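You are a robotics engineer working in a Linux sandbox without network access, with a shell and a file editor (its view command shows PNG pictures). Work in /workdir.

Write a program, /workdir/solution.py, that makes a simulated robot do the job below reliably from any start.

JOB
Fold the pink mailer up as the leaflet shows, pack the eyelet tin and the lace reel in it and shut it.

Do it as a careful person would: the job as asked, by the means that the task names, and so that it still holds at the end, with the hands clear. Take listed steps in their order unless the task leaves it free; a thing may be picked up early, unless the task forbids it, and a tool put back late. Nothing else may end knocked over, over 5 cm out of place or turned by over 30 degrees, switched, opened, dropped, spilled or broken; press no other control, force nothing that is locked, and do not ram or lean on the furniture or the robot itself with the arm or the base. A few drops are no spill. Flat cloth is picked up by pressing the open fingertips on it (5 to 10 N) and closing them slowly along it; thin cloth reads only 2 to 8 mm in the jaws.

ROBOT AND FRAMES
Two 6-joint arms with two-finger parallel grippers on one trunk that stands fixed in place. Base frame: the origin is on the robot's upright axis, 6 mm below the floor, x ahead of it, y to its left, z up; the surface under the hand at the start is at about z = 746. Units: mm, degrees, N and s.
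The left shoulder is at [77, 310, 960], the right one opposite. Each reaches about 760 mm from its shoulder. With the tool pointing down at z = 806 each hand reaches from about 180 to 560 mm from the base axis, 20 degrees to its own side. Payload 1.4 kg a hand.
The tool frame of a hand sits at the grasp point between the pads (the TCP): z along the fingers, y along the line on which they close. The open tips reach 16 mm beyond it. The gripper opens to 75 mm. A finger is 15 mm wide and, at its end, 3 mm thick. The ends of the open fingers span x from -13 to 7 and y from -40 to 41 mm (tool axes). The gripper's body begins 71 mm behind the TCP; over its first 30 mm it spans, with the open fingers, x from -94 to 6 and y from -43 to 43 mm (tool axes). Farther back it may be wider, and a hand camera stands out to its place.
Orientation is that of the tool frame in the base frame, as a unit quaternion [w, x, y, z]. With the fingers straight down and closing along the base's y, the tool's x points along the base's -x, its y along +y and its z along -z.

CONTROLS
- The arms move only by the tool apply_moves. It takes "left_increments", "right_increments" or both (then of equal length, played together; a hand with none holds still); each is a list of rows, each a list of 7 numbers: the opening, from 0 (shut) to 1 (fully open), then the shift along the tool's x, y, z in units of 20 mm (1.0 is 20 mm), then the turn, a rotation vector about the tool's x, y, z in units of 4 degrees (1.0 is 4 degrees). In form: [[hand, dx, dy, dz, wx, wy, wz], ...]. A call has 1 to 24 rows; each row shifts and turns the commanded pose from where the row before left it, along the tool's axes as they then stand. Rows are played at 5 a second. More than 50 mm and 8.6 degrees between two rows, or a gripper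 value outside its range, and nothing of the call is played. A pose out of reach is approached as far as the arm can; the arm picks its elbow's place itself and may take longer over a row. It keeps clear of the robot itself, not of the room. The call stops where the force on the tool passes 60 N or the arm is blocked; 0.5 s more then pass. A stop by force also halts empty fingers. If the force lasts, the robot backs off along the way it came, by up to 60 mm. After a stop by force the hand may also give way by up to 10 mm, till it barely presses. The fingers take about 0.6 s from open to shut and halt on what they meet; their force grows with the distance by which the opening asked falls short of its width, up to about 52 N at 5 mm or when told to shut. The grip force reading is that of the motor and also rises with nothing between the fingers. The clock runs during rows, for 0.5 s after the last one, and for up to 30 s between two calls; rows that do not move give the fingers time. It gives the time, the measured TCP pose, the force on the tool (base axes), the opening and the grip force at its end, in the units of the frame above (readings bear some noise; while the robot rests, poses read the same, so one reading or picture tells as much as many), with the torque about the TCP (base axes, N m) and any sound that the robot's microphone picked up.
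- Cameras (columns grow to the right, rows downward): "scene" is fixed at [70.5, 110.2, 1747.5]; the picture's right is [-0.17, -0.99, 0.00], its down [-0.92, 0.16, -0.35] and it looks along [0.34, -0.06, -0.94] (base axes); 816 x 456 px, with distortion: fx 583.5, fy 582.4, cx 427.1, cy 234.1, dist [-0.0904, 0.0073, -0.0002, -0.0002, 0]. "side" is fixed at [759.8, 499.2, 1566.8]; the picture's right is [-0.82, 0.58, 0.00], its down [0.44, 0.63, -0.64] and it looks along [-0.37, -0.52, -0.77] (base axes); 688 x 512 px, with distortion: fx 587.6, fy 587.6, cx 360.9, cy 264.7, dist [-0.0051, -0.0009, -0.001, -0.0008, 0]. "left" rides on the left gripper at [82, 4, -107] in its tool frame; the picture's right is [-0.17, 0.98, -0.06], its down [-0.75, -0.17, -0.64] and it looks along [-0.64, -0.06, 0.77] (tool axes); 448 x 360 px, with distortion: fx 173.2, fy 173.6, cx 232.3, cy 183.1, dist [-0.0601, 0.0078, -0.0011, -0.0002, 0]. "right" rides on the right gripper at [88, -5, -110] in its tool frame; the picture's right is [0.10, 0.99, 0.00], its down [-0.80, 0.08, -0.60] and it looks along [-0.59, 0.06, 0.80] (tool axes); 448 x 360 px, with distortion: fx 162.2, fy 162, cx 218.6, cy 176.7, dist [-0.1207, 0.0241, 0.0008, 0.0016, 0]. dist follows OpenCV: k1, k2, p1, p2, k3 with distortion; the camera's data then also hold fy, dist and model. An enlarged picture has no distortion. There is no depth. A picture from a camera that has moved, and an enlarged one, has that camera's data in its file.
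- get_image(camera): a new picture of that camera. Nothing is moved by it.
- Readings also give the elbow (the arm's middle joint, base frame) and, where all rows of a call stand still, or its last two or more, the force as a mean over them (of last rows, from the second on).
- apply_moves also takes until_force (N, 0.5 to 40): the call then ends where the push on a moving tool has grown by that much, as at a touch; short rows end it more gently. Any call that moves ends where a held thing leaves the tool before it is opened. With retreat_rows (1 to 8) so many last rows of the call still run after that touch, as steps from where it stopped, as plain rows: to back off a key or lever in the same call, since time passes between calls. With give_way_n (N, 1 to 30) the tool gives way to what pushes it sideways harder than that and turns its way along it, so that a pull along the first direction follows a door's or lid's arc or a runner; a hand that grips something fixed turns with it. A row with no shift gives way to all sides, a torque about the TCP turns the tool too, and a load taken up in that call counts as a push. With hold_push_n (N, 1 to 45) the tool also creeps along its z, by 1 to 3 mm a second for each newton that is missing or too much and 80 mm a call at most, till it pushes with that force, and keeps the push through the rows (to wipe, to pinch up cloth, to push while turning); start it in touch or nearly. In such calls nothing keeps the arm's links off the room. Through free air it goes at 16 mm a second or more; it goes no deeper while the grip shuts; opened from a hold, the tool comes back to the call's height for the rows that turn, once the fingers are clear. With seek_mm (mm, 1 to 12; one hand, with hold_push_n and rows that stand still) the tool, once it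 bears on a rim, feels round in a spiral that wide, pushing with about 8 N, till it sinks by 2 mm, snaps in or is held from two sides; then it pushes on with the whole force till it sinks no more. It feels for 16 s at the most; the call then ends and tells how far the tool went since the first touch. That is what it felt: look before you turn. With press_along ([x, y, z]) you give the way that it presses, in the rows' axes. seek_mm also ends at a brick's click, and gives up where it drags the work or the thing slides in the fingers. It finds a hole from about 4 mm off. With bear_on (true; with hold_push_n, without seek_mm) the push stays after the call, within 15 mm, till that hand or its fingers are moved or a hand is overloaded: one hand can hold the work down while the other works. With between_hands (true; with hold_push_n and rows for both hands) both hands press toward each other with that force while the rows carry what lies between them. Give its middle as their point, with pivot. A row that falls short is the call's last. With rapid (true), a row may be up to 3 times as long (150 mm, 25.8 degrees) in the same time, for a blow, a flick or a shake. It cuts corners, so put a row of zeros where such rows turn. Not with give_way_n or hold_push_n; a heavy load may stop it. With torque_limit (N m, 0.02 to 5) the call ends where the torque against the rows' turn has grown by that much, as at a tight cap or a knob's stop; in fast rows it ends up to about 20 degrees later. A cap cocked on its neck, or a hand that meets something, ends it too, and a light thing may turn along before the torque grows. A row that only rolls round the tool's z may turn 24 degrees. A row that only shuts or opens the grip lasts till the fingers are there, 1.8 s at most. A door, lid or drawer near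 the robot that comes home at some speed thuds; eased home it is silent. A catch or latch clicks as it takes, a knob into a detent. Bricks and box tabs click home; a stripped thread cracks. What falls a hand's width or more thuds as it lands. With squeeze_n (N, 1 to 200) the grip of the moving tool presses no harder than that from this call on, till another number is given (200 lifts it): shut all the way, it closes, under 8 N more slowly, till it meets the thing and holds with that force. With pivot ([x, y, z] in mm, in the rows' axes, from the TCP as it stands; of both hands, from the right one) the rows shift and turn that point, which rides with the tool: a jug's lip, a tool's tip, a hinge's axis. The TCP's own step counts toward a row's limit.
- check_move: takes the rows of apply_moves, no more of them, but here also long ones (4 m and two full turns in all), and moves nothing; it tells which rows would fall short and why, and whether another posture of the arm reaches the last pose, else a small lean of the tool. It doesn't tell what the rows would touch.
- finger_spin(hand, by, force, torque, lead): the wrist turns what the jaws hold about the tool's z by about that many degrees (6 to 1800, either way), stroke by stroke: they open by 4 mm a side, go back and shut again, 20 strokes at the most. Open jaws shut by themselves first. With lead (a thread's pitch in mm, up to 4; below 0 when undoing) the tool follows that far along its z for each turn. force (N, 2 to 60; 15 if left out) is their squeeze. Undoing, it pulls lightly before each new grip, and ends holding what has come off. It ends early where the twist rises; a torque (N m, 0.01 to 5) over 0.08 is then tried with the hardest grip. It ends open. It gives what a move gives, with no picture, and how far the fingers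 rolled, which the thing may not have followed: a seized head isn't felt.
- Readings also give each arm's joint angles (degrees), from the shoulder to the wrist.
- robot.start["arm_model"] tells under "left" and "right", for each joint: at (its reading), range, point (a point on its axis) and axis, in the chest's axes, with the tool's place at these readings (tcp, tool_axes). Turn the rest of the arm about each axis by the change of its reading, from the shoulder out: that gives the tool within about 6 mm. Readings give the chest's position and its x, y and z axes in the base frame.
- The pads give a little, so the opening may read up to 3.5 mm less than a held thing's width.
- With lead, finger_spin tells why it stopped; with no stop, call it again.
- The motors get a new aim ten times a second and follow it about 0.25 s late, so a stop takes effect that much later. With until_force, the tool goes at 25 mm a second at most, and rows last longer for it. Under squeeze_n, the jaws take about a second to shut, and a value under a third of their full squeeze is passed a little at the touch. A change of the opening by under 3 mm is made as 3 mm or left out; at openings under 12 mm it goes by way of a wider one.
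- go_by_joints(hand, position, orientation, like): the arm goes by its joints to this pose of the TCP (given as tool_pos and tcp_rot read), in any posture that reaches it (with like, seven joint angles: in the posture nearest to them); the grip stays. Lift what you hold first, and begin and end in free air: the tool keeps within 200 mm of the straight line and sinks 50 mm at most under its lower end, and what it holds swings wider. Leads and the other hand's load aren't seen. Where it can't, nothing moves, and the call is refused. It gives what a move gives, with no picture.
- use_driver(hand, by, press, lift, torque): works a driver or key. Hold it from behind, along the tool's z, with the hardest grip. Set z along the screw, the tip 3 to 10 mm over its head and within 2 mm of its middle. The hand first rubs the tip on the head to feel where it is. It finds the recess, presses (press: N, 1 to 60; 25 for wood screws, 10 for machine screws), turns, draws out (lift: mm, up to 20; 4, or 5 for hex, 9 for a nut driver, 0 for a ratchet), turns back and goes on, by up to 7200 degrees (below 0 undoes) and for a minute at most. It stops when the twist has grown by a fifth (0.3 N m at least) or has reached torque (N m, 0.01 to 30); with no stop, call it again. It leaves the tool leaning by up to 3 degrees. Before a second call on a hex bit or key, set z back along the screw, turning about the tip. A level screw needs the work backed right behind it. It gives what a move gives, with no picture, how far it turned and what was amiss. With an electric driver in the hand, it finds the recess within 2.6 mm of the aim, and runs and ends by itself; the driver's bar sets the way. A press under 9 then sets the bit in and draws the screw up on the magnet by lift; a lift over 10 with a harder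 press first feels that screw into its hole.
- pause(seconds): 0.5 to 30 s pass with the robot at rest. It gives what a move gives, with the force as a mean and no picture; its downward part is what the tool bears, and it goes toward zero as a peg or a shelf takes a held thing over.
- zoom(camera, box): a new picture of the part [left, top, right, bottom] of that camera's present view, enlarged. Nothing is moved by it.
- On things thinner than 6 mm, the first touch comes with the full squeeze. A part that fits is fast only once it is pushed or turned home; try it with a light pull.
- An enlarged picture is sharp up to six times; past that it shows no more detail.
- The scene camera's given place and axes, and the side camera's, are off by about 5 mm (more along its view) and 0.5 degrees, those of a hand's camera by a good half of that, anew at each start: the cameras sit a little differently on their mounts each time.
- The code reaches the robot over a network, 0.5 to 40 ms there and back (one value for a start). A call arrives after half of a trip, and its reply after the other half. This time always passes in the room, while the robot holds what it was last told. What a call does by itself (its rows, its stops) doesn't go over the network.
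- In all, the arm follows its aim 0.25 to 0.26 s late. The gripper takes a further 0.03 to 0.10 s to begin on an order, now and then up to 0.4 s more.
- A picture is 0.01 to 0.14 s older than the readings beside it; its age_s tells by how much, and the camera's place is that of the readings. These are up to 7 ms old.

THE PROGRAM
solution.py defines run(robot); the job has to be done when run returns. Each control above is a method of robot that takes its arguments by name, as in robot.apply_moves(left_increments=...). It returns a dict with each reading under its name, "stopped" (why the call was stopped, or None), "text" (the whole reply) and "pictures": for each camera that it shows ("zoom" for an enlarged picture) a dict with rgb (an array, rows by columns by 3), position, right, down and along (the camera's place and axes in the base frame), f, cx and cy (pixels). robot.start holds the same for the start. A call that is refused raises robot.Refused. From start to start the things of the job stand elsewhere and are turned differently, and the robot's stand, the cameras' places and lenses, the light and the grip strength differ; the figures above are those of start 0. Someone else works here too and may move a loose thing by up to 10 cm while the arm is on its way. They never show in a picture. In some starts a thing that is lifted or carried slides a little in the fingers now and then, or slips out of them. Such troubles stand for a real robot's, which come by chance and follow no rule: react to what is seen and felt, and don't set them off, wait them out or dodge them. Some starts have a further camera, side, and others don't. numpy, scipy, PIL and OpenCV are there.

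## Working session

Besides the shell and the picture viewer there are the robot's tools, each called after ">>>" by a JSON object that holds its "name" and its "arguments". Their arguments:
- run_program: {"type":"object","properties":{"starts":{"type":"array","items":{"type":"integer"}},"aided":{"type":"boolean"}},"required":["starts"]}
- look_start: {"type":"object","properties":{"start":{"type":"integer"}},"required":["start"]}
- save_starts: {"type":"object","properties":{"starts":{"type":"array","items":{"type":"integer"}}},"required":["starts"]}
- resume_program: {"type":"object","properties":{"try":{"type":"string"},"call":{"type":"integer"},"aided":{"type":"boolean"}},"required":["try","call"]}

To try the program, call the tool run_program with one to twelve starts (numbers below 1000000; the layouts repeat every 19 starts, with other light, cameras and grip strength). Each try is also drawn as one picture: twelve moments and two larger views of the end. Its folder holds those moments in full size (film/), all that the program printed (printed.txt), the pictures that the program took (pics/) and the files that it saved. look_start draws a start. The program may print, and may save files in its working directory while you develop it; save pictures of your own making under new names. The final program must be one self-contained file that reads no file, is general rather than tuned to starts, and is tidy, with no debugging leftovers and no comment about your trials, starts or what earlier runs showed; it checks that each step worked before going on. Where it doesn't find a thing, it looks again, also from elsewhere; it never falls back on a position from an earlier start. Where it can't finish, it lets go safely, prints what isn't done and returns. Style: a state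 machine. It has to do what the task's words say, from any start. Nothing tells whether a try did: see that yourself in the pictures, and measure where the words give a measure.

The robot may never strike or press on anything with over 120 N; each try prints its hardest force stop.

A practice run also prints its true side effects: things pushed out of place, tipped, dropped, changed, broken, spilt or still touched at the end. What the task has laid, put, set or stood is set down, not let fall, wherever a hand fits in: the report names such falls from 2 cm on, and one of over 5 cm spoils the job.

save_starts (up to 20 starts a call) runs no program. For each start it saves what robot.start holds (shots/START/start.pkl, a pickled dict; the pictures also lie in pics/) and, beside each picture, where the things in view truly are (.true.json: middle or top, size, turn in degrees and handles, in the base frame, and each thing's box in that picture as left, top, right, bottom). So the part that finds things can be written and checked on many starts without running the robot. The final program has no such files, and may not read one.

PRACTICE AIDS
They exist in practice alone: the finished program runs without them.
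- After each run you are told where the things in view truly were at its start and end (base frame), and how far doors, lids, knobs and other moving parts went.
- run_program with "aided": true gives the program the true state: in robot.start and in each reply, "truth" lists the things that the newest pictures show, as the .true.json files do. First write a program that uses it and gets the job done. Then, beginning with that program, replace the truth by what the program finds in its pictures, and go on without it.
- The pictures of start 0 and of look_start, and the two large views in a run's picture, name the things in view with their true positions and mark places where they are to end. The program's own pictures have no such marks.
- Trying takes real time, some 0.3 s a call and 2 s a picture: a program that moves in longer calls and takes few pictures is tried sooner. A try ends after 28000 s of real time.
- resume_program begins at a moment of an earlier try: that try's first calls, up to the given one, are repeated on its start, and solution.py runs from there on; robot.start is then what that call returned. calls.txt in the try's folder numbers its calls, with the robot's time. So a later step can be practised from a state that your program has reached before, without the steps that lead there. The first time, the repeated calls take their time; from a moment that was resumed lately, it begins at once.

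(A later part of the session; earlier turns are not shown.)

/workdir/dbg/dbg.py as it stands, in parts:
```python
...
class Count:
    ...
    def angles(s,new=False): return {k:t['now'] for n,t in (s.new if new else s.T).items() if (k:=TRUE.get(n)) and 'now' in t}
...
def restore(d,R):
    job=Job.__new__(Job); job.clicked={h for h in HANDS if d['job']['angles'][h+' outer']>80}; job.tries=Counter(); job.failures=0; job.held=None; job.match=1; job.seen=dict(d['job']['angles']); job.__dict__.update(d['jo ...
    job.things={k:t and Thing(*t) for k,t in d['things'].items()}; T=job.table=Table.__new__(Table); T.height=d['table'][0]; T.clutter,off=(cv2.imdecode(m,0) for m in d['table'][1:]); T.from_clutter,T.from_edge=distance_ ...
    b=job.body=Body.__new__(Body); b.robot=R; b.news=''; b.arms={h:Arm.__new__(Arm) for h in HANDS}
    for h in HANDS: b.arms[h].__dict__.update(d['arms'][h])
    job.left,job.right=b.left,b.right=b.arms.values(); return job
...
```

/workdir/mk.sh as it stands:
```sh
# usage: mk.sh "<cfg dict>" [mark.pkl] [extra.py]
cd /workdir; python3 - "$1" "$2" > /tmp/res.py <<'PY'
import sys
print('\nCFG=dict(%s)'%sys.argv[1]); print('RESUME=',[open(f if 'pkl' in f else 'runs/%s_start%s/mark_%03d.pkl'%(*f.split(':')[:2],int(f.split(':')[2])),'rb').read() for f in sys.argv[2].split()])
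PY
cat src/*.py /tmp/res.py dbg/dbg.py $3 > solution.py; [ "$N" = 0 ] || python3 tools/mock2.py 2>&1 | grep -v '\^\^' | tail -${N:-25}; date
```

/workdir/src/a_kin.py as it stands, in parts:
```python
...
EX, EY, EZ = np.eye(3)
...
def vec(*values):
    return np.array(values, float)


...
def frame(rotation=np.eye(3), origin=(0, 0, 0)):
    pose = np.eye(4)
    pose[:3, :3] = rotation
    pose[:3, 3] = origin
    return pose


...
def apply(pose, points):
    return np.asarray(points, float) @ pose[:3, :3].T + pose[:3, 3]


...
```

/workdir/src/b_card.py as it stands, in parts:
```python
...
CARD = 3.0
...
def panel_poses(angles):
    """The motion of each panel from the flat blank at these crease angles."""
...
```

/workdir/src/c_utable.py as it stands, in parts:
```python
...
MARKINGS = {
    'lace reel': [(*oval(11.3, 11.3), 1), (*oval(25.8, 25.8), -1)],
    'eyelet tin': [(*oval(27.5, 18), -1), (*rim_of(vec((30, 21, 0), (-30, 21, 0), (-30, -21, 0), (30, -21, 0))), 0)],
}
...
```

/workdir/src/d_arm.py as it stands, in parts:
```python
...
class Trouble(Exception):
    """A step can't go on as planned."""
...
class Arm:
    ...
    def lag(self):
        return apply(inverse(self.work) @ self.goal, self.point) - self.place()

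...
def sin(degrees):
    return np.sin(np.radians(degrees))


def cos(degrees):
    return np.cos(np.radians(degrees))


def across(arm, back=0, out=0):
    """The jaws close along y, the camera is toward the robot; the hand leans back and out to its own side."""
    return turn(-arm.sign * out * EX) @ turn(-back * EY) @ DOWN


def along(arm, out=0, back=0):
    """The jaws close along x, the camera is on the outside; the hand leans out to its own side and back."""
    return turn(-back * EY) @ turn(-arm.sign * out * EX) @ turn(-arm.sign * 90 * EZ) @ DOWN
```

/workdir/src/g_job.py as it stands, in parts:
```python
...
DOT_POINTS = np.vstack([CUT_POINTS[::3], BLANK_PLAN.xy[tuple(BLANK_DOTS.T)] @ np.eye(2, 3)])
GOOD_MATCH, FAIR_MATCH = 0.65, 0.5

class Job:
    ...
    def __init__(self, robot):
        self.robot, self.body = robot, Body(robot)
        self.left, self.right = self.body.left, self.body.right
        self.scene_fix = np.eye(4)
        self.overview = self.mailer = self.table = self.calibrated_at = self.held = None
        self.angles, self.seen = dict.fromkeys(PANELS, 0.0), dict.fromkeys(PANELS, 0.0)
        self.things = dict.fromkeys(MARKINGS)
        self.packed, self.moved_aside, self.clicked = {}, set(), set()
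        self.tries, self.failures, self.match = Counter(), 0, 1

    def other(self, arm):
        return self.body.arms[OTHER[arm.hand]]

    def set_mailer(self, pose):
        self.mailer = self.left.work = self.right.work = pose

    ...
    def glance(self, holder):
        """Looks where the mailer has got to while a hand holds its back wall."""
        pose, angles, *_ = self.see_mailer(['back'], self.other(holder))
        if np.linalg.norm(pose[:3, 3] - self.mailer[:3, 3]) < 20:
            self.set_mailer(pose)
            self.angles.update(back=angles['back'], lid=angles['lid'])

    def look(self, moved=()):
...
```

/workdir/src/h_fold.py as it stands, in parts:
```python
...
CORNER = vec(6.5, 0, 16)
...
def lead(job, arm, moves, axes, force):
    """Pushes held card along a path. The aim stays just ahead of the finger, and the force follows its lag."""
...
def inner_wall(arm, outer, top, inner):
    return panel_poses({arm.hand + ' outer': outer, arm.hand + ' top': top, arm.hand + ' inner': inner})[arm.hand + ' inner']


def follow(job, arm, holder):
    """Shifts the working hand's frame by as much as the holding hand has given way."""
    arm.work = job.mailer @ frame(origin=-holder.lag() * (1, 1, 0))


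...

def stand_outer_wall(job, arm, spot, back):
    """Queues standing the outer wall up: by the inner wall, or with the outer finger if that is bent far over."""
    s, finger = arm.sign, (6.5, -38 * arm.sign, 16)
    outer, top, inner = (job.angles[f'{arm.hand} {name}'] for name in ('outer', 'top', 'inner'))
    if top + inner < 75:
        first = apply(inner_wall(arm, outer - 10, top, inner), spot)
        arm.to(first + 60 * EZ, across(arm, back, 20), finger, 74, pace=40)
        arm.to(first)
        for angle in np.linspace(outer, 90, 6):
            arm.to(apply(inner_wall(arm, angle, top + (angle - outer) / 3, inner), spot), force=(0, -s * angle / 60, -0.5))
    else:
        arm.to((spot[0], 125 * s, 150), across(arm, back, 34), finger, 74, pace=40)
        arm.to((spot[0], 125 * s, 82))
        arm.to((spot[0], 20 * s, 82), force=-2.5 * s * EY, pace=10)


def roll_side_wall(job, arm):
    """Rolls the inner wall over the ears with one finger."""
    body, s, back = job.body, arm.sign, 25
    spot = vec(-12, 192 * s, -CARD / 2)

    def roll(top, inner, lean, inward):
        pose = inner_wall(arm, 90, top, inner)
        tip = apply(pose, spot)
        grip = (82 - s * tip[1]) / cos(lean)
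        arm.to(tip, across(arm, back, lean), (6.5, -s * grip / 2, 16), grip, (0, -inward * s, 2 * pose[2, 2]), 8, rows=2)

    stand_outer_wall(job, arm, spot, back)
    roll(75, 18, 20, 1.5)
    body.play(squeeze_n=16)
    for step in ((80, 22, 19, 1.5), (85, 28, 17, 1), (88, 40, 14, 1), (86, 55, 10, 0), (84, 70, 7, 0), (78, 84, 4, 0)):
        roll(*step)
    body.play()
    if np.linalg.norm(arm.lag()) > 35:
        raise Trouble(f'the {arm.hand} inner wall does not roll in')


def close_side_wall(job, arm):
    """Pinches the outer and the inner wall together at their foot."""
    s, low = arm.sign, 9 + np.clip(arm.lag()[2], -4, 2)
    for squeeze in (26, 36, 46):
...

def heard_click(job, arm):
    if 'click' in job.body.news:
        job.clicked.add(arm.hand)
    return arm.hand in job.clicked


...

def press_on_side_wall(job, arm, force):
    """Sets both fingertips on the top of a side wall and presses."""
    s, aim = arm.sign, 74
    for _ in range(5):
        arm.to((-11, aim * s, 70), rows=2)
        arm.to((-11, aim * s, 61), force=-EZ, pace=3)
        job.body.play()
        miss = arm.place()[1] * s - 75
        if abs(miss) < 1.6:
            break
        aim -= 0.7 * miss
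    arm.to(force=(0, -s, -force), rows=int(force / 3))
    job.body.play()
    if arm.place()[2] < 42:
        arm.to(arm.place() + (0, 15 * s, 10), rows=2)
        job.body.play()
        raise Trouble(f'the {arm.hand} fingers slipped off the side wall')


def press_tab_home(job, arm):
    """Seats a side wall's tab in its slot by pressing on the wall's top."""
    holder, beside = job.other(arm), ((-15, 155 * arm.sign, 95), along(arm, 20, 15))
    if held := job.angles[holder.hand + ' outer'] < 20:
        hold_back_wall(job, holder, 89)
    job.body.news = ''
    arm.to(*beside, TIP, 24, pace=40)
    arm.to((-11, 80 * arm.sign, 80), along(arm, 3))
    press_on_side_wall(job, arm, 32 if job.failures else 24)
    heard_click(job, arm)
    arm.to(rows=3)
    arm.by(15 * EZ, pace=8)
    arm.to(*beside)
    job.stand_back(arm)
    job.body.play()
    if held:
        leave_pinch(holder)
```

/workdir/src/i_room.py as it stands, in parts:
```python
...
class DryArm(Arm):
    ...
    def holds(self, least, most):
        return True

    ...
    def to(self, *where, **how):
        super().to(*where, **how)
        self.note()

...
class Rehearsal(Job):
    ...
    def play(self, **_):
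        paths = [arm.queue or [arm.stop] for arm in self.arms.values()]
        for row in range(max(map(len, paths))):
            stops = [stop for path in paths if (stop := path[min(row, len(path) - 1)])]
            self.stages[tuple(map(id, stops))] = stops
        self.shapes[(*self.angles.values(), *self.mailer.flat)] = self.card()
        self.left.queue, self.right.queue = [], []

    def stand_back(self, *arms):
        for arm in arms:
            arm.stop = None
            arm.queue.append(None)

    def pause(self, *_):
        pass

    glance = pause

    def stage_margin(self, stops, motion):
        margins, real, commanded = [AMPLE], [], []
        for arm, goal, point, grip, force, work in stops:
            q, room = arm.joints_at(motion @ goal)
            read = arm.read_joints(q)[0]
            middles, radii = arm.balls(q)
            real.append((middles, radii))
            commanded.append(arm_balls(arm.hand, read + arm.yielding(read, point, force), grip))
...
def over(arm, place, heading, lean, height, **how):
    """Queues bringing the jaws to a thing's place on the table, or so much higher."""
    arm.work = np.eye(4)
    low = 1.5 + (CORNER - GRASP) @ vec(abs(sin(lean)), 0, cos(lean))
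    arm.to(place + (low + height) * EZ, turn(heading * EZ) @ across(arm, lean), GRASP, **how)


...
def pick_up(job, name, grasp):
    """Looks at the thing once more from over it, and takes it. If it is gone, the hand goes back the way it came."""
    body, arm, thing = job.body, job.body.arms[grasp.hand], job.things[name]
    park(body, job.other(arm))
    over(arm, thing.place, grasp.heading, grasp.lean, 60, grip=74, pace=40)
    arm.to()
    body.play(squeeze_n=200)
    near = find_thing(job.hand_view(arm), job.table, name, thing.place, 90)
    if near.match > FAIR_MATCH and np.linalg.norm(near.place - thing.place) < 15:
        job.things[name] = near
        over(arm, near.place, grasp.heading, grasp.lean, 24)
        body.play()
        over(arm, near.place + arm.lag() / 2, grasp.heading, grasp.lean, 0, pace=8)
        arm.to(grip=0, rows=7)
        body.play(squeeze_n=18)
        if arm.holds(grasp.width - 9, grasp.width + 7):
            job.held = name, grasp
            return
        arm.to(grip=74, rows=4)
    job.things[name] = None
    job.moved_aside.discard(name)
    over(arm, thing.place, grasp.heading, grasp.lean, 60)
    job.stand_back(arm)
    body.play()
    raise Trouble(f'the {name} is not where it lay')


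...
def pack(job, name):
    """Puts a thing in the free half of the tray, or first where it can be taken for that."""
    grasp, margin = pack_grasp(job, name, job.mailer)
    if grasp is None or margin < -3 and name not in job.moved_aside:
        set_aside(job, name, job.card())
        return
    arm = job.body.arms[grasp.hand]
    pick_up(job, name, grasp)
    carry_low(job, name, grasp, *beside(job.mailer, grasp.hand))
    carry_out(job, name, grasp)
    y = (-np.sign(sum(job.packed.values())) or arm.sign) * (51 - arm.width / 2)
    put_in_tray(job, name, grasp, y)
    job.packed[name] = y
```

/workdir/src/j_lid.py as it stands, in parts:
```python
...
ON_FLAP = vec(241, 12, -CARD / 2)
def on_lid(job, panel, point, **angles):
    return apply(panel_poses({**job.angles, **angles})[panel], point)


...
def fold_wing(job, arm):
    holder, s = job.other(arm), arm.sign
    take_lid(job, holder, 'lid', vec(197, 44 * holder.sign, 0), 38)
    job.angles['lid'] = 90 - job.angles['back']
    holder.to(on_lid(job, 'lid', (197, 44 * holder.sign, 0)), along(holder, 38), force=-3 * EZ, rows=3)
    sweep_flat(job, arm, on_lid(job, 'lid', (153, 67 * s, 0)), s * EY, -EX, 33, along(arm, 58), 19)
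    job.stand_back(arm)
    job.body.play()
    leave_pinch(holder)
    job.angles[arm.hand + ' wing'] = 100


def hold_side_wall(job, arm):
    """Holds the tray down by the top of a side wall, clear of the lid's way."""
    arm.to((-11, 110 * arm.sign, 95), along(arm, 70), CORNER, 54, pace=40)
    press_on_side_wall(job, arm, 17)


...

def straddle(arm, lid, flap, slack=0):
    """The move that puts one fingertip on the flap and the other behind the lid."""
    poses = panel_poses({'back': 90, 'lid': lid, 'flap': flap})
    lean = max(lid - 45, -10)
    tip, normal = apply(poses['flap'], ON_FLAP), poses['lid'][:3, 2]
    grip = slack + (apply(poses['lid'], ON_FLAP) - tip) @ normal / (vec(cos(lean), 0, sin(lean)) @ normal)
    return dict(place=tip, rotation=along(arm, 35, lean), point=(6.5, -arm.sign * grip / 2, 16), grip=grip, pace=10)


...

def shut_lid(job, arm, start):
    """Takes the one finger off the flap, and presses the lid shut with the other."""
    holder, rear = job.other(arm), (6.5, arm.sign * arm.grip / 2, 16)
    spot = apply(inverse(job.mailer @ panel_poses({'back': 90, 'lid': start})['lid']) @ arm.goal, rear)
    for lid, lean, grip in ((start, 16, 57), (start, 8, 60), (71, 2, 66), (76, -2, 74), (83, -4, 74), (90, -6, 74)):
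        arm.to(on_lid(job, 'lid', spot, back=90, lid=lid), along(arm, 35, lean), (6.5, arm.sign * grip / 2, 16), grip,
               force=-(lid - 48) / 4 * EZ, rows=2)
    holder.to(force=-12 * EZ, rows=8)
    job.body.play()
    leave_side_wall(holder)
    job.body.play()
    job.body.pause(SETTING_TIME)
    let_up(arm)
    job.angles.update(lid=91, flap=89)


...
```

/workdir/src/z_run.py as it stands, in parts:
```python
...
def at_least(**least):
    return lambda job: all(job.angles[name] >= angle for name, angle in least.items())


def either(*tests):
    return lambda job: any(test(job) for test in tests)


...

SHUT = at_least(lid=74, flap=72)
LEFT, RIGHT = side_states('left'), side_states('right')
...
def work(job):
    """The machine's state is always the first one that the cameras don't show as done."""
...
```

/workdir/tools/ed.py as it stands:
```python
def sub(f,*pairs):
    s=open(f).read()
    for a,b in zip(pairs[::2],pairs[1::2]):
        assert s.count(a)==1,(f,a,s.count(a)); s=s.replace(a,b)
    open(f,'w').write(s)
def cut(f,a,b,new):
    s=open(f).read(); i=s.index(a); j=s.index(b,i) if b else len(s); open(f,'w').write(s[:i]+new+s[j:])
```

View /workdir/v/m.png

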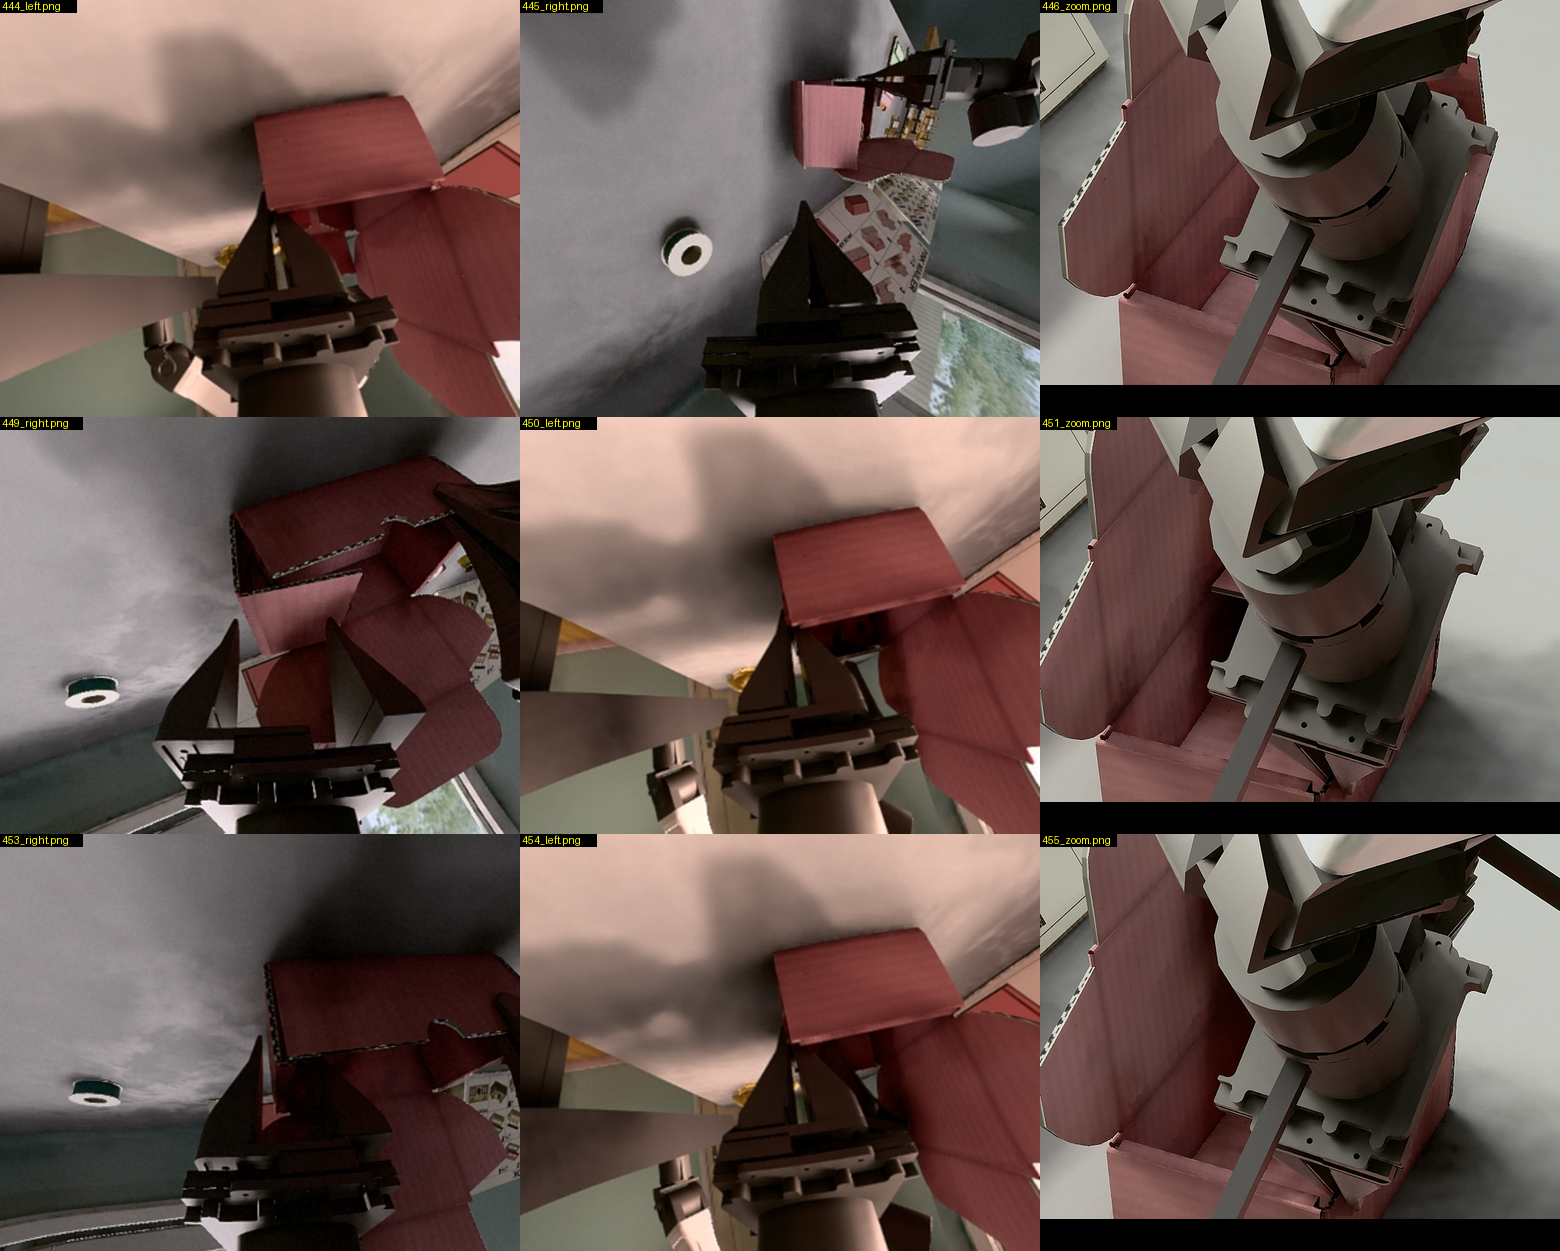

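```bash
cd /workdir
cat > /tmp/e.py <<'E'
exec(open('tools/ed.py').read())
cut('src/h_fold.py','def stand_outer_wall','def heard_click','''def stand_outer_wall(job, arm, spot, back):
    """Queues standing the outer wall up by the inner wall. The outer finger comes after it, under the ridge."""
    s, stance = arm.sign, (across(arm, back, 34), (6.5, -38 * arm.sign, 16), 74)
    outer, top, inner = (job.angles[f'{arm.hand} {name}'] for name in ('outer', 'top', 'inner'))
    if top + inner < 75:
        way = [apply(inner_wall(arm, angle, top + max(angle - outer, 0) / 3, inner), spot)
               for angle in (outer - 10, *np.linspace(outer, 82, 5))]
    else:
        way = np.linspace((spot[0], 125 * s, 82), (spot[0], 35 * s, 82), 9)
    arm.to(way[0] + 60 * EZ, *stance, pace=40)
    arm.to(way[0])
    job.body.play(squeeze_n=16)
    for place, push in zip(way[1:], np.linspace(0.8, 1.5, len(way) - 1)):
        arm.to(place, force=(0, -s * push, -0.5))


def play_against(job, arm):
    """Plays a hand's work on a side wall. The holding hand meets its push and, on the front wall, tells where the tray goes."""
    holder = job.other(arm)
    holder.to(force=holder.force @ holder.work[:3, :3] * (1, 0, 1) - arm.force @ arm.work[:3, :3] * EY, rows=len(arm.queue))
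    job.body.play()
    if job.angles[holder.hand + ' outer'] > 80:
        follow(job, arm, holder)


def roll_side_wall(job, arm):
    """Rolls the inner wall over the ears with one finger, while the other keeps the outer wall upright."""
    s, back = arm.sign, 25
    spot = vec(-12, 192 * s, -CARD / 2)

    def roll(top, inner, lean, inward):
        pose = inner_wall(arm, 90, top, inner)
        tip = apply(pose, spot)
        grip = (82 - s * tip[1]) / cos(lean)
        arm.to(tip, across(arm, back, lean), (6.5, -s * grip / 2, 16), grip, (0, -inward * s, 2 * pose[2, 2]), 8, rows=2)

    stand_outer_wall(job, arm, spot, back)
    for steps in ([(64, 8, 32, 2)], [(68, 10, 28, 2), (75, 18, 20, 1.5)],
                  [(80, 22, 19, 1.5), (85, 28, 17, 1), (88, 40, 14, 1), (86, 55, 10, 0), (84, 70, 7, 0), (78, 84, 4, 0)]):
        for step in steps:
            roll(*step)
        play_against(job, arm)
    if np.linalg.norm(arm.lag()) > 35:
        raise Trouble(f'the {arm.hand} inner wall does not roll in')


def close_side_wall(job, arm):
    """Pinches the outer and the inner wall together at their foot."""
    s, low = arm.sign, 9 + np.clip(arm.lag()[2], -4, 2)
    for squeeze in (26, 36, 46):
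        arm.to((-12, 70 * s, low), across(arm, 25, 2), CORNER, 27, force=-EZ, rows=3)
        arm.to((-12, 72 * s, low), grip=0, rows=2)
        arm.to((-12, 74 * s, low + 5), across(arm, 25, 6), force=EZ, rows=6)
        job.body.play(squeeze_n=squeeze)
        if arm.holds(6, 10.5):
            return
    raise Trouble(f'the {arm.hand} walls do not close')


''')
sub('src/h_fold.py','''def press_on_side_wall(job, arm, force):
    """Sets both fingertips on the top of a side wall and presses."""
    s, aim = arm.sign, 74
''','''def press_on_side_wall(job, arm, y, force):
    """Sets both fingertips on the top of a side wall, a little aside after a failure, and presses."""
    s, y = arm.sign, y + (0, -2.5, 2.5)[job.failures % 3]
    aim = y - 1
''','miss = arm.place()[1] * s - 75','miss = arm.place()[1] * s - y','press_on_side_wall(job, arm, 32 if','press_on_side_wall(job, arm, 75, 32 if')
sub('src/j_lid.py','press_on_side_wall(job, arm, 17)','press_on_side_wall(job, arm, 73, 17)','along(arm, 58), 19)','along(arm, 58), 14)')
sub('src/g_job.py','''        if np.linalg.norm(pose[:3, 3] - self.mailer[:3, 3]) < 20:
            self.set_mailer(pose)
            self.angles.update(back=angles['back'], lid=angles['lid'])
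''','''        if np.linalg.norm(pose[:3, 3] - self.mailer[:3, 3]) > 40:
            raise Trouble('the mailer has slid away')
        self.set_mailer(pose)
        self.angles.update(back=angles['back'], lid=angles['lid'])
''')
sub('src/i_room.py','''    glance = pause
''','''    def glance(self, _):
        """The mailer comes a little nearer as its back wall is turned up."""
        self.set_mailer(self.mailer @ frame(origin=-8 * EX))
''')
sub('src/z_run.py',"SHUT = at_least(lid=74, flap=72)","SHUT = either(at_least(lid=74, flap=72), at_least(lid=85))")
E
python3 /tmp/e.py; sed -n 40,94p src/d_arm.py; grep -n "thing 4[0-9][0-9]\|thing 3[0-9][0-9]" runs/105_*/log.txt | grep -v start22 | head -30
```

```text
    middles = [*(places[1:4] + places[2:5]) / 2, places[4], apply(pose, (-44, 0, -90))]
    return sum(joint_torques(places, axes, middle, -9.81 * mass * EZ) * (np.arange(6) <= link)
               for link, (middle, mass) in enumerate(zip(middles, LINK_MASSES), 1))


def error_causes(hand, q, lag=np.zeros(6)):
    """What parts the true joint angles from their readings: offset, sag, play under weight, play when driven."""
    weight = weight_torques(hand, q)
    return np.array([np.ones(6), weight, np.tanh(weight / 0.05), np.tanh(lag / 0.1)])


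class Arm:
    """One arm, its calibration and the moves that are queued for it."""

    def __init__(self, hand, start):
        self.hand, self.sign = hand, SIGN[hand]
        self.errors, self.stand = np.zeros((4, 6)), np.eye(4)
        self.read = self.commanded = self.aim = self.goal = reading(start, hand)
        self.mount = inverse(self.read) @ camera_pose(start['pictures'][hand])
        self.width = self.grip = min(start[hand + '_gripper_width'], 75)
        self.q, self.lead = joints_for(hand, self.read)[0], np.zeros(6)
        self.work, self.point, self.force = np.eye(4), TIP, NO_FORCE
        self.queue = []

    def joints(self):
        """The joint readings and the causes of their errors."""
        q = joints_for(self.hand, self.read)[0]
        return q, error_causes(self.hand, q, joints_for(self.hand, self.commanded)[0] - q)

    def pose(self):
        q, causes = self.joints()
        return self.stand @ chain(self.hand, q + (self.errors * causes).sum(0))[0]

    def place(self):
        """Where the tool's working point is, in the frame of the work."""
        return apply(inverse(self.work) @ self.pose(), self.point)

    def lag(self):
        return apply(inverse(self.work) @ self.goal, self.point) - self.place()

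    def joints_at(self, pose):
        """Joint angles for a pose, and how far they and their readings stay inside their limits."""
        q, room = joints_for(self.hand, inverse(self.stand) @ pose)
        return q, min(room, *(q - self.errors[0] - JOINT_LOW), *(JOINT_HIGH - q + self.errors[0]))

    def holds(self, least, most):
        return least < self.width < most

    def balls(self, q):
        middles, radii = arm_balls(self.hand, q)
        return apply(self.stand, middles), radii

    def joints_near(self, pose):
        """Joint angles for a pose; at the end of its reach the hand leans a little toward the shoulder."""
        tip = apply(pose, self.point)
runs/105_start21/log.txt:67:  thing 385  tin 0.77 [ 600. -286.] 4
runs/105_start21/log.txt:71:  thing 399 reel 0.93 [ 497. -328.] -1
runs/105_start23/log.txt:64:  thing 370  tin 0.74 [690. 292.] 60
runs/105_start23/log.txt:66:  thing 378  tin 0.82 [647. 270.] 42 err [-4.  3.]
runs/105_start23/log.txt:69:  thing 381  tin 0.77 [650. 272.] 42 err [-2.  4.]
runs/105_start23/log.txt:73:  thing 395 reel 0.90 [ 509. -279.] -1
runs/105_start27/log.txt:97:  thing 488  tin 0.51 [ 615. -220.] 11 err [ 7. -1.]
runs/105_start29/log.txt:68:  thing 426  tin 0.78 [657. 287.] 53 err [ 2. -5.]
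runs/105_start29/log.txt:70:  thing 434  tin 0.78 [540. 230.] 37 err [  1. -11.]
runs/105_start29/log.txt:73:  thing 437  tin 0.69 [537. 240.] 40
runs/105_start29/log.txt:75:  thing 448  tin 0.69 [537. 240.] 40 err [135. 237.]
runs/105_start29/log.txt:78:  thing 451 reel 0.87 [ 499. -290.] -2
runs/105_start30/log.txt:65:  thing 384  tin 0.79 [ 490. -245.] 9
runs/105_start30/log.txt:69:  thing 398 reel 0.93 [561. 177.] -2
runs/105_start34/log.txt:65:  thing 378  tin 0.77 [650. 198.] 168
runs/105_start34/log.txt:69:  thing 392 reel 0.95 [ 499. -288.] -1
runs/105_start34/log.txt:73:  thing 402 reel LOST
runs/105_start34/log.txt:76:  thing 409 reel 0.95 [ 547. -205.] -2
runs/105_start34/log.txt:79:  thing 412 reel 0.95 [ 546. -206.] -1
runs/105_start43/log.txt:66:  thing 374  tin 0.81 [380. 318.] 124
runs/105_start43/log.txt:70:  thing 388 reel 0.94 [ 609. -218.] 4
runs/105_start44/log.txt:62:  thing 380  tin 0.55 [ 631. -222.] 7 err [-2. -4.]
runs/105_start44/log.txt:66:  thing 394 reel 0.93 [544. 384.] 8 err [7. 0.]
runs/105_start45/log.txt:84:  thing 365  tin 0.80 [540. 168.] 166
runs/105_start45/log.txt:89:  thing 379 reel 0.94 [ 224. -338.] -1
runs/105_start45/log.txt:91:  thing 387 reel 0.94 [ 450. -300.] 0 err [ 2. -9.]
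runs/105_start45/log.txt:94:  thing 390 reel 0.92 [ 450. -290.] -2
runs/105_start45/log.txt:96:  thing 401 reel 0.92 [ 450. -290.] -2 err [  70. -234.]
runs/105_start50/log.txt:60:  thing 315  tin 0.80 [609. 158.] 164
runs/105_start50/log.txt:64:  thing 329 reel 0.22 [ 335. -260.] -2 err [-39.   9.]
```

```bash
cd /workdir && cat > /tmp/e.py <<'E'
exec(open('tools/ed.py').read())
sub('src/i_room.py','''    """Looks at the thing once more from over it, and takes it. If it is gone, the hand goes back the way it came."""''',
'''    """Looks at the thing once more from over it, and takes it. If it is gone, the hand goes back the way it came.

    Glare can hide a thing from the hand's camera: where the scene camera finds it again at the same place, that counts."""''',
'''    if near.match > FAIR_MATCH and np.linalg.norm(near.place - thing.place) < 15:
        job.things[name] = near
        over(arm, near.place, grasp.heading, grasp.lean, 24)
        body.play()
        over(arm, near.place + arm.lag() / 2,''','''    sharp, found_again = near.match > GOOD_MATCH, np.linalg.norm(thing.place - job.missed_at) < 8
    if near.match > FAINT_MATCH and np.linalg.norm(near.place - thing.place) < 15 or found_again and not sharp:
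        thing = job.things[name] = near if sharp else thing
        over(arm, thing.place, grasp.heading, grasp.lean, 24)
        body.play()
        over(arm, thing.place + arm.lag() / 2,''',
'''    job.things[name] = None
    job.moved_aside''','''    job.things[name], job.missed_at = None, thing.place
    job.moved_aside''',
"(51 - arm.width / 2)","((51 if job.packed else 48) - arm.width / 2)")
sub('src/g_job.py','GOOD_MATCH, FAIR_MATCH = 0.65, 0.5','GOOD_MATCH, FAIR_MATCH, FAINT_MATCH = 0.65, 0.5, 0.33',"        self.things = dict.fromkeys(MARKINGS)\n","        self.things, self.missed_at = dict.fromkeys(MARKINGS), np.zeros(3)\n")
sub('dbg/dbg.py','job.held=None;','job.held=None; job.missed_at=np.zeros(3);')
cut('src/j_lid.py','def straddle','def shut_lid','''def straddle(arm, lid, flap, slack=0, rear=False):
    """The move that puts one fingertip on the flap and the other, the rear one, behind the lid."""
    poses = panel_poses({'back': 90, 'lid': lid, 'flap': flap})
    lean = max(lid - 45, -10)
    tip, normal, jaws = apply(poses['flap'], ON_FLAP), poses['lid'][:3, 2], vec(cos(lean), 0, sin(lean))
    grip = slack + (apply(poses['lid'], ON_FLAP) - tip) @ normal / (jaws @ normal)
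    return dict(place=tip + rear * grip * jaws, rotation=along(arm, 35, lean),
                point=(6.5, (rear - 0.5) * arm.sign * grip, 16), grip=grip, pace=10)


def lid_axes(lid):
    """The ways from the finger on the flap toward the lid's hinge and onward round it."""
    return vec((sin(lid + 22), -cos(lid + 22)), (0, 0), (-cos(lid + 22), -sin(lid + 22)))


def tuck_flap(job):
    """Bends the flap in, takes the corner of lid and flap between the fingers, and leads the flap behind the front wall."""
    body, arm, holder = job.body, job.right, job.left
    hold_side_wall(job, holder)
    first = on_lid(job, 'flap', ON_FLAP)
    arm.to(first + (0, 150 * arm.sign, 40), along(arm, 35, -10), (6.5, -20 * arm.sign, 16), 40, pace=40)
    arm.to(first + (8, 0, 16))
    body.play(squeeze_n=200)
    bend = [(np.interp(share, (0, 0.45), (job.angles['lid'] + job.angles['back'] - 90, 35)),
             np.interp(share, (0, 0.45, 1), (job.angles['flap'], 80, 122)),
             np.interp(share, (0, 0.7, 1), (3, 8, 3))) for share in np.linspace(0, 1, 19)]
    lead(job, arm, [straddle(arm, *step) for step in bend], [lid_axes(lid) for lid, *_ in bend], vec(3, 1.5))
    arm.to(**straddle(arm, 35, 122), force=arm.force @ arm.work[:3, :3], rows=4)
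    angles = range(35, 69, 3)
    lead(job, arm, [straddle(arm, lid, 122, rear=True) for lid in angles], [lid_axes(lid) for lid in angles], vec(2.5, 2.2))
    shut_lid(job, arm, angles[-1])


''')
E
python3 /tmp/e.py; N=0 sh mk.sh "trace=['shut','lock'],once=['shut','lock'],cams=('own','other'),fresh=0" "105:23:459 105:27:574 105:56:385 100:26:465" x/noprep.py; for m in 105_start23/mark_459 105_start56/mark_385 105_start56/mark_416 105_start56/mark_323; do python3 tools/mock2.py runs/$m.pkl 2>&1 | tail -7; done
cat > lg.sh <<'E'
cd /workdir; for r in "$@"; do cat runs/$r*/log.txt | grep -v thing | sed -E 's/ (lfe|lbe|rfe|rbe|front)=(8[4-9]|9[0-5])//g; s/ +==/ ==/; s/^lead l [^|]*\|/lead/; s/ F 0.0,0.0,0.0//; s/ == +[0-9]+//; /lw=[0-9][0-9]/s/ (lo|lt|li|ro|rt|ri|back)=[0-9]+//g' | cut -c1-220; done
E
```

```text
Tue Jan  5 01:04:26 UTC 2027
shut the lid
  warn tuck_flap:2128 hold_side_wall:2077 press_on_side_wall:1571 {'l low': -1}
  warn tuck_flap:2136 lead:1344 {'r flap': -1}
  warn tuck_flap:2136 lead:1344 {'r lid': 0}
end
mock time 39
  warn lock_side_wall:1546 hold_front_wall:1330 pinch:1101 {'l front': 1}
  warn lock_side_wall:1549 roll_side_wall:1487 play_against:1466 {'r right inner': -1}
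  warn lock_side_wall:1549 roll_side_wall:1487 play_against:1466 {'r flap': 1}
  warn lock_side_wall:1549 roll_side_wall:1487 play_against:1466 {'r lid': 2, 'r right wing': -1}
  warn lock_side_wall:1553 close_side_wall:1499 {'r right front ear': -1, 'r right back ear': 2}
end
mock time 36
  warn lock_side_wall:1546 hold_front_wall:1328 {'l left inner': -1}
  warn lock_side_wall:1546 hold_front_wall:1330 pinch:1101 {'l front': 1}
  warn lock_side_wall:1549 roll_side_wall:1487 play_against:1466 {'r right inner': 0}
  warn lock_side_wall:1549 roll_side_wall:1487 play_against:1466 {'r right wing': 1}
  warn lock_side_wall:1553 close_side_wall:1499 {'r right front ear': -1, 'r right back ear': 1}
end
mock time 36
  warn lock_side_wall:1549 roll_side_wall:1482 stand_outer_wall:1457 {'r lid': 2, 'r right wing': -1, 'r flap': 0}
  warn lock_side_wall:1549 roll_side_wall:1487 play_against:1466 {'l left inner': -1}
  warn lock_side_wall:1549 roll_side_wall:1487 play_against:1466 {'l lid': 2, 'l flap': -1}
  warn lock_side_wall:1549 roll_side_wall:1487 play_against:1466 {'l left wing': -1}
  warn lock_side_wall:1553 close_side_wall:1499 {'l left front ear': -1, 'l left back ear': 1}
end
mock time 37
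```

>>> {"name": "resume_program", "arguments": {"try": "105_start23", "call": 459, "aided": true}}

```text
start 23: the program ran to its end; ended at 1024 s after 57 calls; force stops 0; side effects: none; picture: runs/109_start23/film.png
truly, at the start (base frame, mm): pink mailer middle [436.0, -11.0, 743.0], turned -81.0 degrees; eyelet tin middle [687.0, 296.0, 750.0], turned -120.0 degrees; pink mailer inside top [440.0, -11.0, 745.0], turned -81.0 degrees; lace reel middle [616.0, -177.0, 751.0], turned -180.0 degrees; spacer strip middle [440.0, 521.0, 754.0], turned -3.0 degrees; spacer strip middle [443.0, 569.0, 754.0], turned -3.0 degrees; board rest middle [422.0, 603.0, 747.0], turned 20.0 degrees; yellow baby t-shirt middle [452.0, -408.0, 763.0], its own corners (two of the hem, then the upper outer ends) [[387.0, -483.0, 743.0], [438.0, -472.0, 763.0], [541.0, -493.0, 745.0], [421.0, -313.0, 743.0]], the middle of its top edge [537.0, -442.0, 750.0], 26% lying open; spacer strip middle [437.0, 474.0, 744.0], turned -3.0 degrees; spacer strip middle [446.0, 617.0, 753.0], turned -4.0 degrees; spacer strip middle [448.0, 665.0, 751.0], turned -4.0 degrees; book page middle [461.0, 335.0, 755.0], turned -114.0 degrees; book back board middle [587.0, 561.0, 765.0], turned -93.0 degrees; board rest middle [502.0, 316.0, 746.0], turned -114.0 degrees; thumb nut middle [582.0, 389.0, 748.0], turned 45.0 degrees; book page middle [543.0, 298.0, 755.0], turned -114.0 degrees
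truly, at the end (base frame, mm): book page middle [461.0, 335.0, 755.0], turned -114.0 degrees; pink mailer right wall top middle [383.0, -95.0, 805.0], turned to 80.8 degrees (shut 90.0, open 0.0); board rest middle [502.0, 316.0, 746.0], turned -114.0 degrees; book page middle [543.0, 298.0, 755.0], turned -114.0 degrees; pink mailer left wall top middle [385.0, 56.0, 804.0], turned to 87.1 degrees (shut 90.0, open 0.0); pink mailer right outer wall middle [383.0, -98.0, 774.0], turned to 89.6 degrees (shut 90.0, open 0.0); yellow baby t-shirt middle [452.0, -408.0, 763.0], its own corners (two of the hem, then the upper outer ends) [[387.0, -483.0, 743.0], [438.0, -472.0, 763.0], [541.0, -493.0, 745.0], [421.0, -313.0, 743.0]], the middle of its top edge [537.0, -442.0, 750.0], 26% lying open; pink mailer right inner wall middle [383.0, -91.0, 776.0], turned to 98.5 degrees (shut 90.0, open 0.0); pink mailer left outer wall middle [385.0, 59.0, 774.0], turned to 89.6 degrees (shut 90.0, open 0.0); pink mailer left inner wall middle [385.0, 52.0, 775.0], turned to 92.2 degrees (shut 90.0, open 0.0); pink mailer left lid wing middle [387.0, 48.0, 780.0], turned to 89.0 degrees (shut 90.0, open 0.0); pink mailer lid middle [384.0, -20.0, 802.0], turned to 91.5 degrees (shut 90.0, open 0.0); pink mailer back wall middle [432.0, -20.0, 774.0], turned to 91.3 degrees (shut 90.0, open 0.0); thumb nut middle [582.0, 389.0, 748.0], turned 45.0 degrees; thumb nut middle [628.0, 331.0, 748.0], turned 63.0 degrees; pink mailer tuck flap middle [337.0, -19.0, 773.0], turned to 88.1 degrees (shut 90.0, open 0.0)
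truly, parts that move: pink mailer right lid wing turns from 90 (shut) to 0 (open) degrees: 90.6 at the start, 90.6 to 90.6 on the way, 90.6 at the end; pink mailer left lid wing turns from 90 (shut) to 0 (open) degrees: 88.5 at the start, 88.5 to 89.1 on the way, 89 at the end; pink mailer right wall top turns from 90 (shut) to 0 (open) degrees: 80.8 at the start, 80.8 to 80.8 on the way, 80.8 at the end; pink mailer left wall top turns from 90 (shut) to 0 (open) degrees: 87.2 at the start, 87.1 to 87.2 on the way, 87.1 at the end; pink mailer right outer wall turns from 90 (shut) to 0 (open) degrees: 89.6 at the start, 89.6 to 89.6 on the way, 89.6 at the end; pink mailer right inner wall turns from 90 (shut) to 0 (open) degrees: 98.5 at the start, 98.5 to 98.5 on the way, 98.5 at the end; pink mailer left outer wall turns from 90 (shut) to 0 (open) degrees: 89.6 at the start, 89.6 to 90.4 on the way, 89.6 at the end; pink mailer right front ear turns from 90 (shut) to 0 (open) degrees: 89.4 at the start, 89.4 to 89.4 on the way, 89.4 at the end
```

>>> {"name": "resume_program", "arguments": {"try": "105_start56", "call": 385, "aided": true}}

```text
start 56: the program ran to its end; ended at 850 s after 45 calls; force stops 0; side effects: none; picture: runs/110_start56/film.png
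truly, at the start (base frame, mm): pink mailer middle [304.0, 71.0, 734.0], turned -125.0 degrees; eyelet tin middle [524.0, 195.0, 742.0], turned -126.0 degrees; pink mailer inside top [307.0, 69.0, 736.0], turned -125.0 degrees; lace reel middle [372.0, -297.0, 742.0], turned 16.0 degrees; pink mailer left front ear middle [295.0, 195.0, 734.0], turned to -0.0 degrees (shut 90.0, open 0.0); pink mailer right wall top middle [221.0, -45.0, 734.0], turned to -0.0 degrees (shut 90.0, open 0.0); pink mailer right back ear middle [312.0, -52.0, 734.0], turned to 0.0 degrees (shut 90.0, open 0.0); pink mailer right inner wall middle [202.0, -72.0, 734.0], turned to -0.0 degrees (shut 90.0, open 0.0); pink mailer right outer wall middle [241.0, -18.0, 734.0], turned to -0.0 degrees (shut 90.0, open 0.0); pink mailer left outer wall middle [366.0, 161.0, 734.0], turned to -0.0 degrees (shut 90.0, open 0.0); pink mailer front wall middle [239.0, 117.0, 734.0], turned to 0.0 degrees (shut 90.0, open 0.0); pink mailer left wall top middle [386.0, 188.0, 734.0], turned to -0.0 degrees (shut 90.0, open 0.0); pink mailer right lid wing middle [381.0, -92.0, 734.0], turned to 0.0 degrees (shut 90.0, open 0.0); pink mailer left inner wall middle [405.0, 215.0, 734.0], turned to -0.0 degrees (shut 90.0, open 0.0); pink mailer left back ear middle [423.0, 105.0, 734.0], turned to 0.0 degrees (shut 90.0, open 0.0); pink mailer right front ear middle [184.0, 38.0, 734.0], turned to -0.0 degrees (shut 90.0, open 0.0)
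truly, at the end (base frame, mm): pink mailer middle [398.0, -16.0, 734.0], turned -89.0 degrees; eyelet tin middle [524.0, 195.0, 742.0], turned -126.0 degrees; pink mailer inside top [402.0, -16.0, 736.0], turned -89.0 degrees; lace reel middle [510.0, -296.0, 742.0], turned 15.0 degrees; pink mailer left lid wing middle [452.0, 74.0, 842.0], turned to -1.2 degrees (shut 90.0, open 0.0); book page middle [388.0, 314.0, 747.0], turned -105.0 degrees; pink mailer right lid wing middle [454.0, -104.0, 842.0], turned to 0.2 degrees (shut 90.0, open 0.0); pink mailer left wall top middle [397.0, 60.0, 796.0], turned to 86.5 degrees (shut 90.0, open 0.0); board rest middle [343.0, 326.0, 738.0], turned -105.0 degrees; pink mailer right wall top middle [399.0, -91.0, 796.0], turned to 79.8 degrees (shut 90.0, open 0.0); pink mailer left outer wall middle [397.0, 63.0, 765.0], turned to 89.5 degrees (shut 90.0, open 0.0); pink mailer left back ear middle [426.0, 60.0, 764.0], turned to 89.4 degrees (shut 90.0, open 0.0); pink mailer left inner wall middle [397.0, 56.0, 766.0], turned to 92.8 degrees (shut 90.0, open 0.0); pink mailer right outer wall middle [399.0, -94.0, 765.0], turned to 89.6 degrees (shut 90.0, open 0.0); thumb nut middle [544.0, 310.0, 739.0], turned 60.0 degrees; pink mailer right back ear middle [428.0, -90.0, 764.0], turned to 89.4 degrees (shut 90.0, open 0.0)
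truly, parts that move: pink mailer left front ear turns from 90 (shut) to 0 (open) degrees: -0 at the start, -0 to 89.4 on the way, 89.4 at the end; pink mailer right wall top turns from 90 (shut) to 0 (open) degrees: -0 at the start, -0 to 98.8 on the way, 79.8 at the end; pink mailer right back ear turns from 90 (shut) to 0 (open) degrees: 0 at the start, 0 to 99.8 on the way, 89.4 at the end; pink mailer right inner wall turns from 90 (shut) to 0 (open) degrees: -0 at the start, -0 to 109.9 on the way, 99.4 at the end; pink mailer right outer wall turns from 90 (shut) to 0 (open) degrees: -0 at the start, -0 to 90.5 on the way, 89.6 at the end; pink mailer left outer wall turns from 90 (shut) to 0 (open) degrees: -0 at the start, -0 to 89.5 on the way, 89.5 at the end; pink mailer front wall turns from 90 (shut) to 0 (open) degrees: 0 at the start, 0 to 88.8 on the way, 88.5 at the end; pink mailer left wall top turns from 90 (shut) to 0 (open) degrees: -0 at the start, -0 to 86.5 on the way, 86.5 at the end
```

```bash
cd /workdir; sh lg.sh 109 110
```

```text
MARK 459 shut the lid t=980
press_on l -11,72,61 off -0,5,1 F 0.0,0.0,-1.0 w54 | [ 0. -1.  0.] -0  flap=48 lw=88 rw=91
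press_on l -11,69,61 off -0,5,2 F 0.0,0.0,-1.0 w54 | [ 0. -2.  0.] -0  flap=48 lw=88 rw=91
press_on l -11,69,61 off -1,9,-5 F -0.0,-1.0,-17.0 w54 | [ 0. -2.  0.] -1  flap=48 lw=88 rw=91
tuck_fla r 27,12,194 off 1,1,-1 w40 | [ 0. -2.  0.] -1  flap=48 lw=88 rw=91
lead r -8,12,163 off 3,-1,-5 F 0.5,0.0,-3.3 w38 | [ 0. -2.  0.] -1  lid=11 flap=70 lw=88 rw=91
lead r -28,12,142 off 6,-2,-2 F 0.8,0.0,-2.8 w49 | [ 0. -3.  0.] -1  lid=22 flap=80 lw=88 rw=91
lead r -38,12,123 off -1,-2,-3 F 0.7,0.0,-2.6 w57 | [ 0. -3.  0.] -1  lid=34 flap=82 lw=88 rw=91
lead r -32,12,115 off -8,-2,-3 F 0.6,0.0,-2.4 w60 | [ 0. -3.  0.] -1  lid=37 flap=88 lw=89 rw=91
lead r -28,12,111 off -7,-2,0 F 1.1,0.0,-2.3 w54 | [ 0. -3.  0.] -1  lid=35 flap=97 lw=89 rw=91
lead r -23,12,108 off -6,-2,0 F 1.3,0.0,-2.3 w52 | [ 0. -3.  0.] -1  lid=35 flap=106 lw=89 rw=91
lead r -21,12,107 off -3,-1,0 F 1.5,0.0,-2.3 w50 | [ 0. -3.  0.] -1  lid=34 flap=114 lw=89 rw=91
lead r 18,12,95 off -2,-0,0 F 1.4,0.0,-3.0 w46 | [ 0. -3.  0.] -1  lid=42 flap=118 lw=89 rw=91
lead r 14,12,90 off -2,-0,0 F 1.8,0.0,-2.8 w46 | [ 0. -3.  0.] -1  lid=51 flap=118 lw=89 rw=91
lead r 9,12,84 off -2,-0,-1 F 2.1,0.0,-2.5 w46 | [ 0. -3.  0.] -1  lid=60 flap=118 lw=89 rw=91
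lead r 7,12,79 off -2,-1,-1 F 2.2,0.0,-2.2 w46 | [ 0. -3.  0.] -1  lid=66 flap=118 lw=89 rw=91
shut_lid l -11,69,61 off -2,8,-5 F 0.0,0.0,-12.0 w54 | r 3,12,63 off 4,-4,-6 F 0.0,0.0,-10.5 w74 | [-1. -3.  0.] -1  lid=92 flap=88 lw=89 rw=91
shut_lid l -11,99,86 off 1,5,-2 w54 | [-1. -3.  0.] -1  lid=92 flap=88 lw=89 rw=91
  see 516 (383,-20,-1) lid=87 flap=147
MARK 516 end t=1024
MARK 385 lock the right inner wall t=807
hold_fro l -51,40,41 off 2,2,1 w46 | [-1.  2.  0.] 1  back=89 lo=90 lt=86 li=93 rfe=100 rbe=100 rt=55
pinch l -52,40,41 off 1,4,-1 w3 | [1. 2. 3.] 1 3 back=89 lo=90 lt=86 li=93 rfe=100 rbe=100 rt=55
hold_fro l -52,40,41 off 0,5,-2 F 0.0,0.0,-8.0 w3 | [1. 2. 3.] 1 3 back=89 lo=90 lt=86 li=93 rfe=100 rbe=100 rt=55
stand_ou r -12,-116,93 off 3,2,0 w74 | [1. 2. 3.] 1 3 back=89 lo=90 lt=86 li=93 rfe=100 rbe=100 ro=50 rt=55
play_aga l -52,40,41 off -1,3,-2 F 0.0,-2.0,-8.0 w3 | r -12,-29,80 off -0,-0,-3 F -0.0,2.0,-1.9 w62 | [1. 2. 3.] 1 3 back=89 lo=90 lt=86 li=93 rfe=100 rbe=100 ro=89 rt=72 ri=4
play_aga l -52,40,41 off 1,8,-2 F 0.0,-1.5,-8.0 w4 | r -12,-26,62 off 13,-8,2 F -0.0,1.5,-2.0 w59 | [ 6. 12.  0.] 6  back=89 lid=4 lo=90 lt=86 li=93 rfe=100 rbe=100 ro=75 rt=95 ri=7
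play_aga l -52,40,41 off 0,9,-2 F 0.0,-0.0,-8.0 w3 | r -12,-56,19 off 7,2,4 F 0.0,0.0,-0.6 w25 | [3. 9. 1.] 3 1 back=89 lo=90 lt=86 li=93 ro=90 rt=99 ri=58
close_si r -12,-74,10 off 9,0,8 F 0.0,0.0,1.0 w11 | [ 4. 10.  1.] 3 1 back=89 lo=90 lt=86 li=93 ro=90 rt=70 ri=108
close_si r -12,-74,10 off -4,-5,-5 F 0.0,0.0,1.0 w9 | [1. 6. 2.] 1 2 back=89 lo=90 lt=86 li=93 ro=90 rt=70 ri=110
draw_tab r -12,-74,10 off -12,-6,-10 F 0.0,0.0,-16.0 w9 | [-2.  6.  1.] 1  back=89 lo=90 lt=86 li=93 ro=90 rt=74 ri=106
draw_tab r -12,-74,10 off -13,-7,-10 F 0.0,0.0,-20.0 w9 | [-2.  6.  1.] 1  back=89 lo=90 lt=86 li=93 ro=90 rt=74 ri=106
draw_tab r -12,-74,10 off -13,-7,-10 F 0.0,0.0,-20.0 w9 | [-2.  6.  0.] 1  back=89 lo=90 lt=86 li=93 ro=90 rt=74 ri=106
lock_sid r 20,-230,130 off 2,2,0 w74 | [-2.  6.  2.] 1 2 back=87 lo=90 lt=86 li=93 ro=90 rt=80 ri=99
  see 430 (407,-21,1) back=84 ro=90 rt=55 ri=128 TRUE lw=-1 rw=0
MARK 430 end t=850
```

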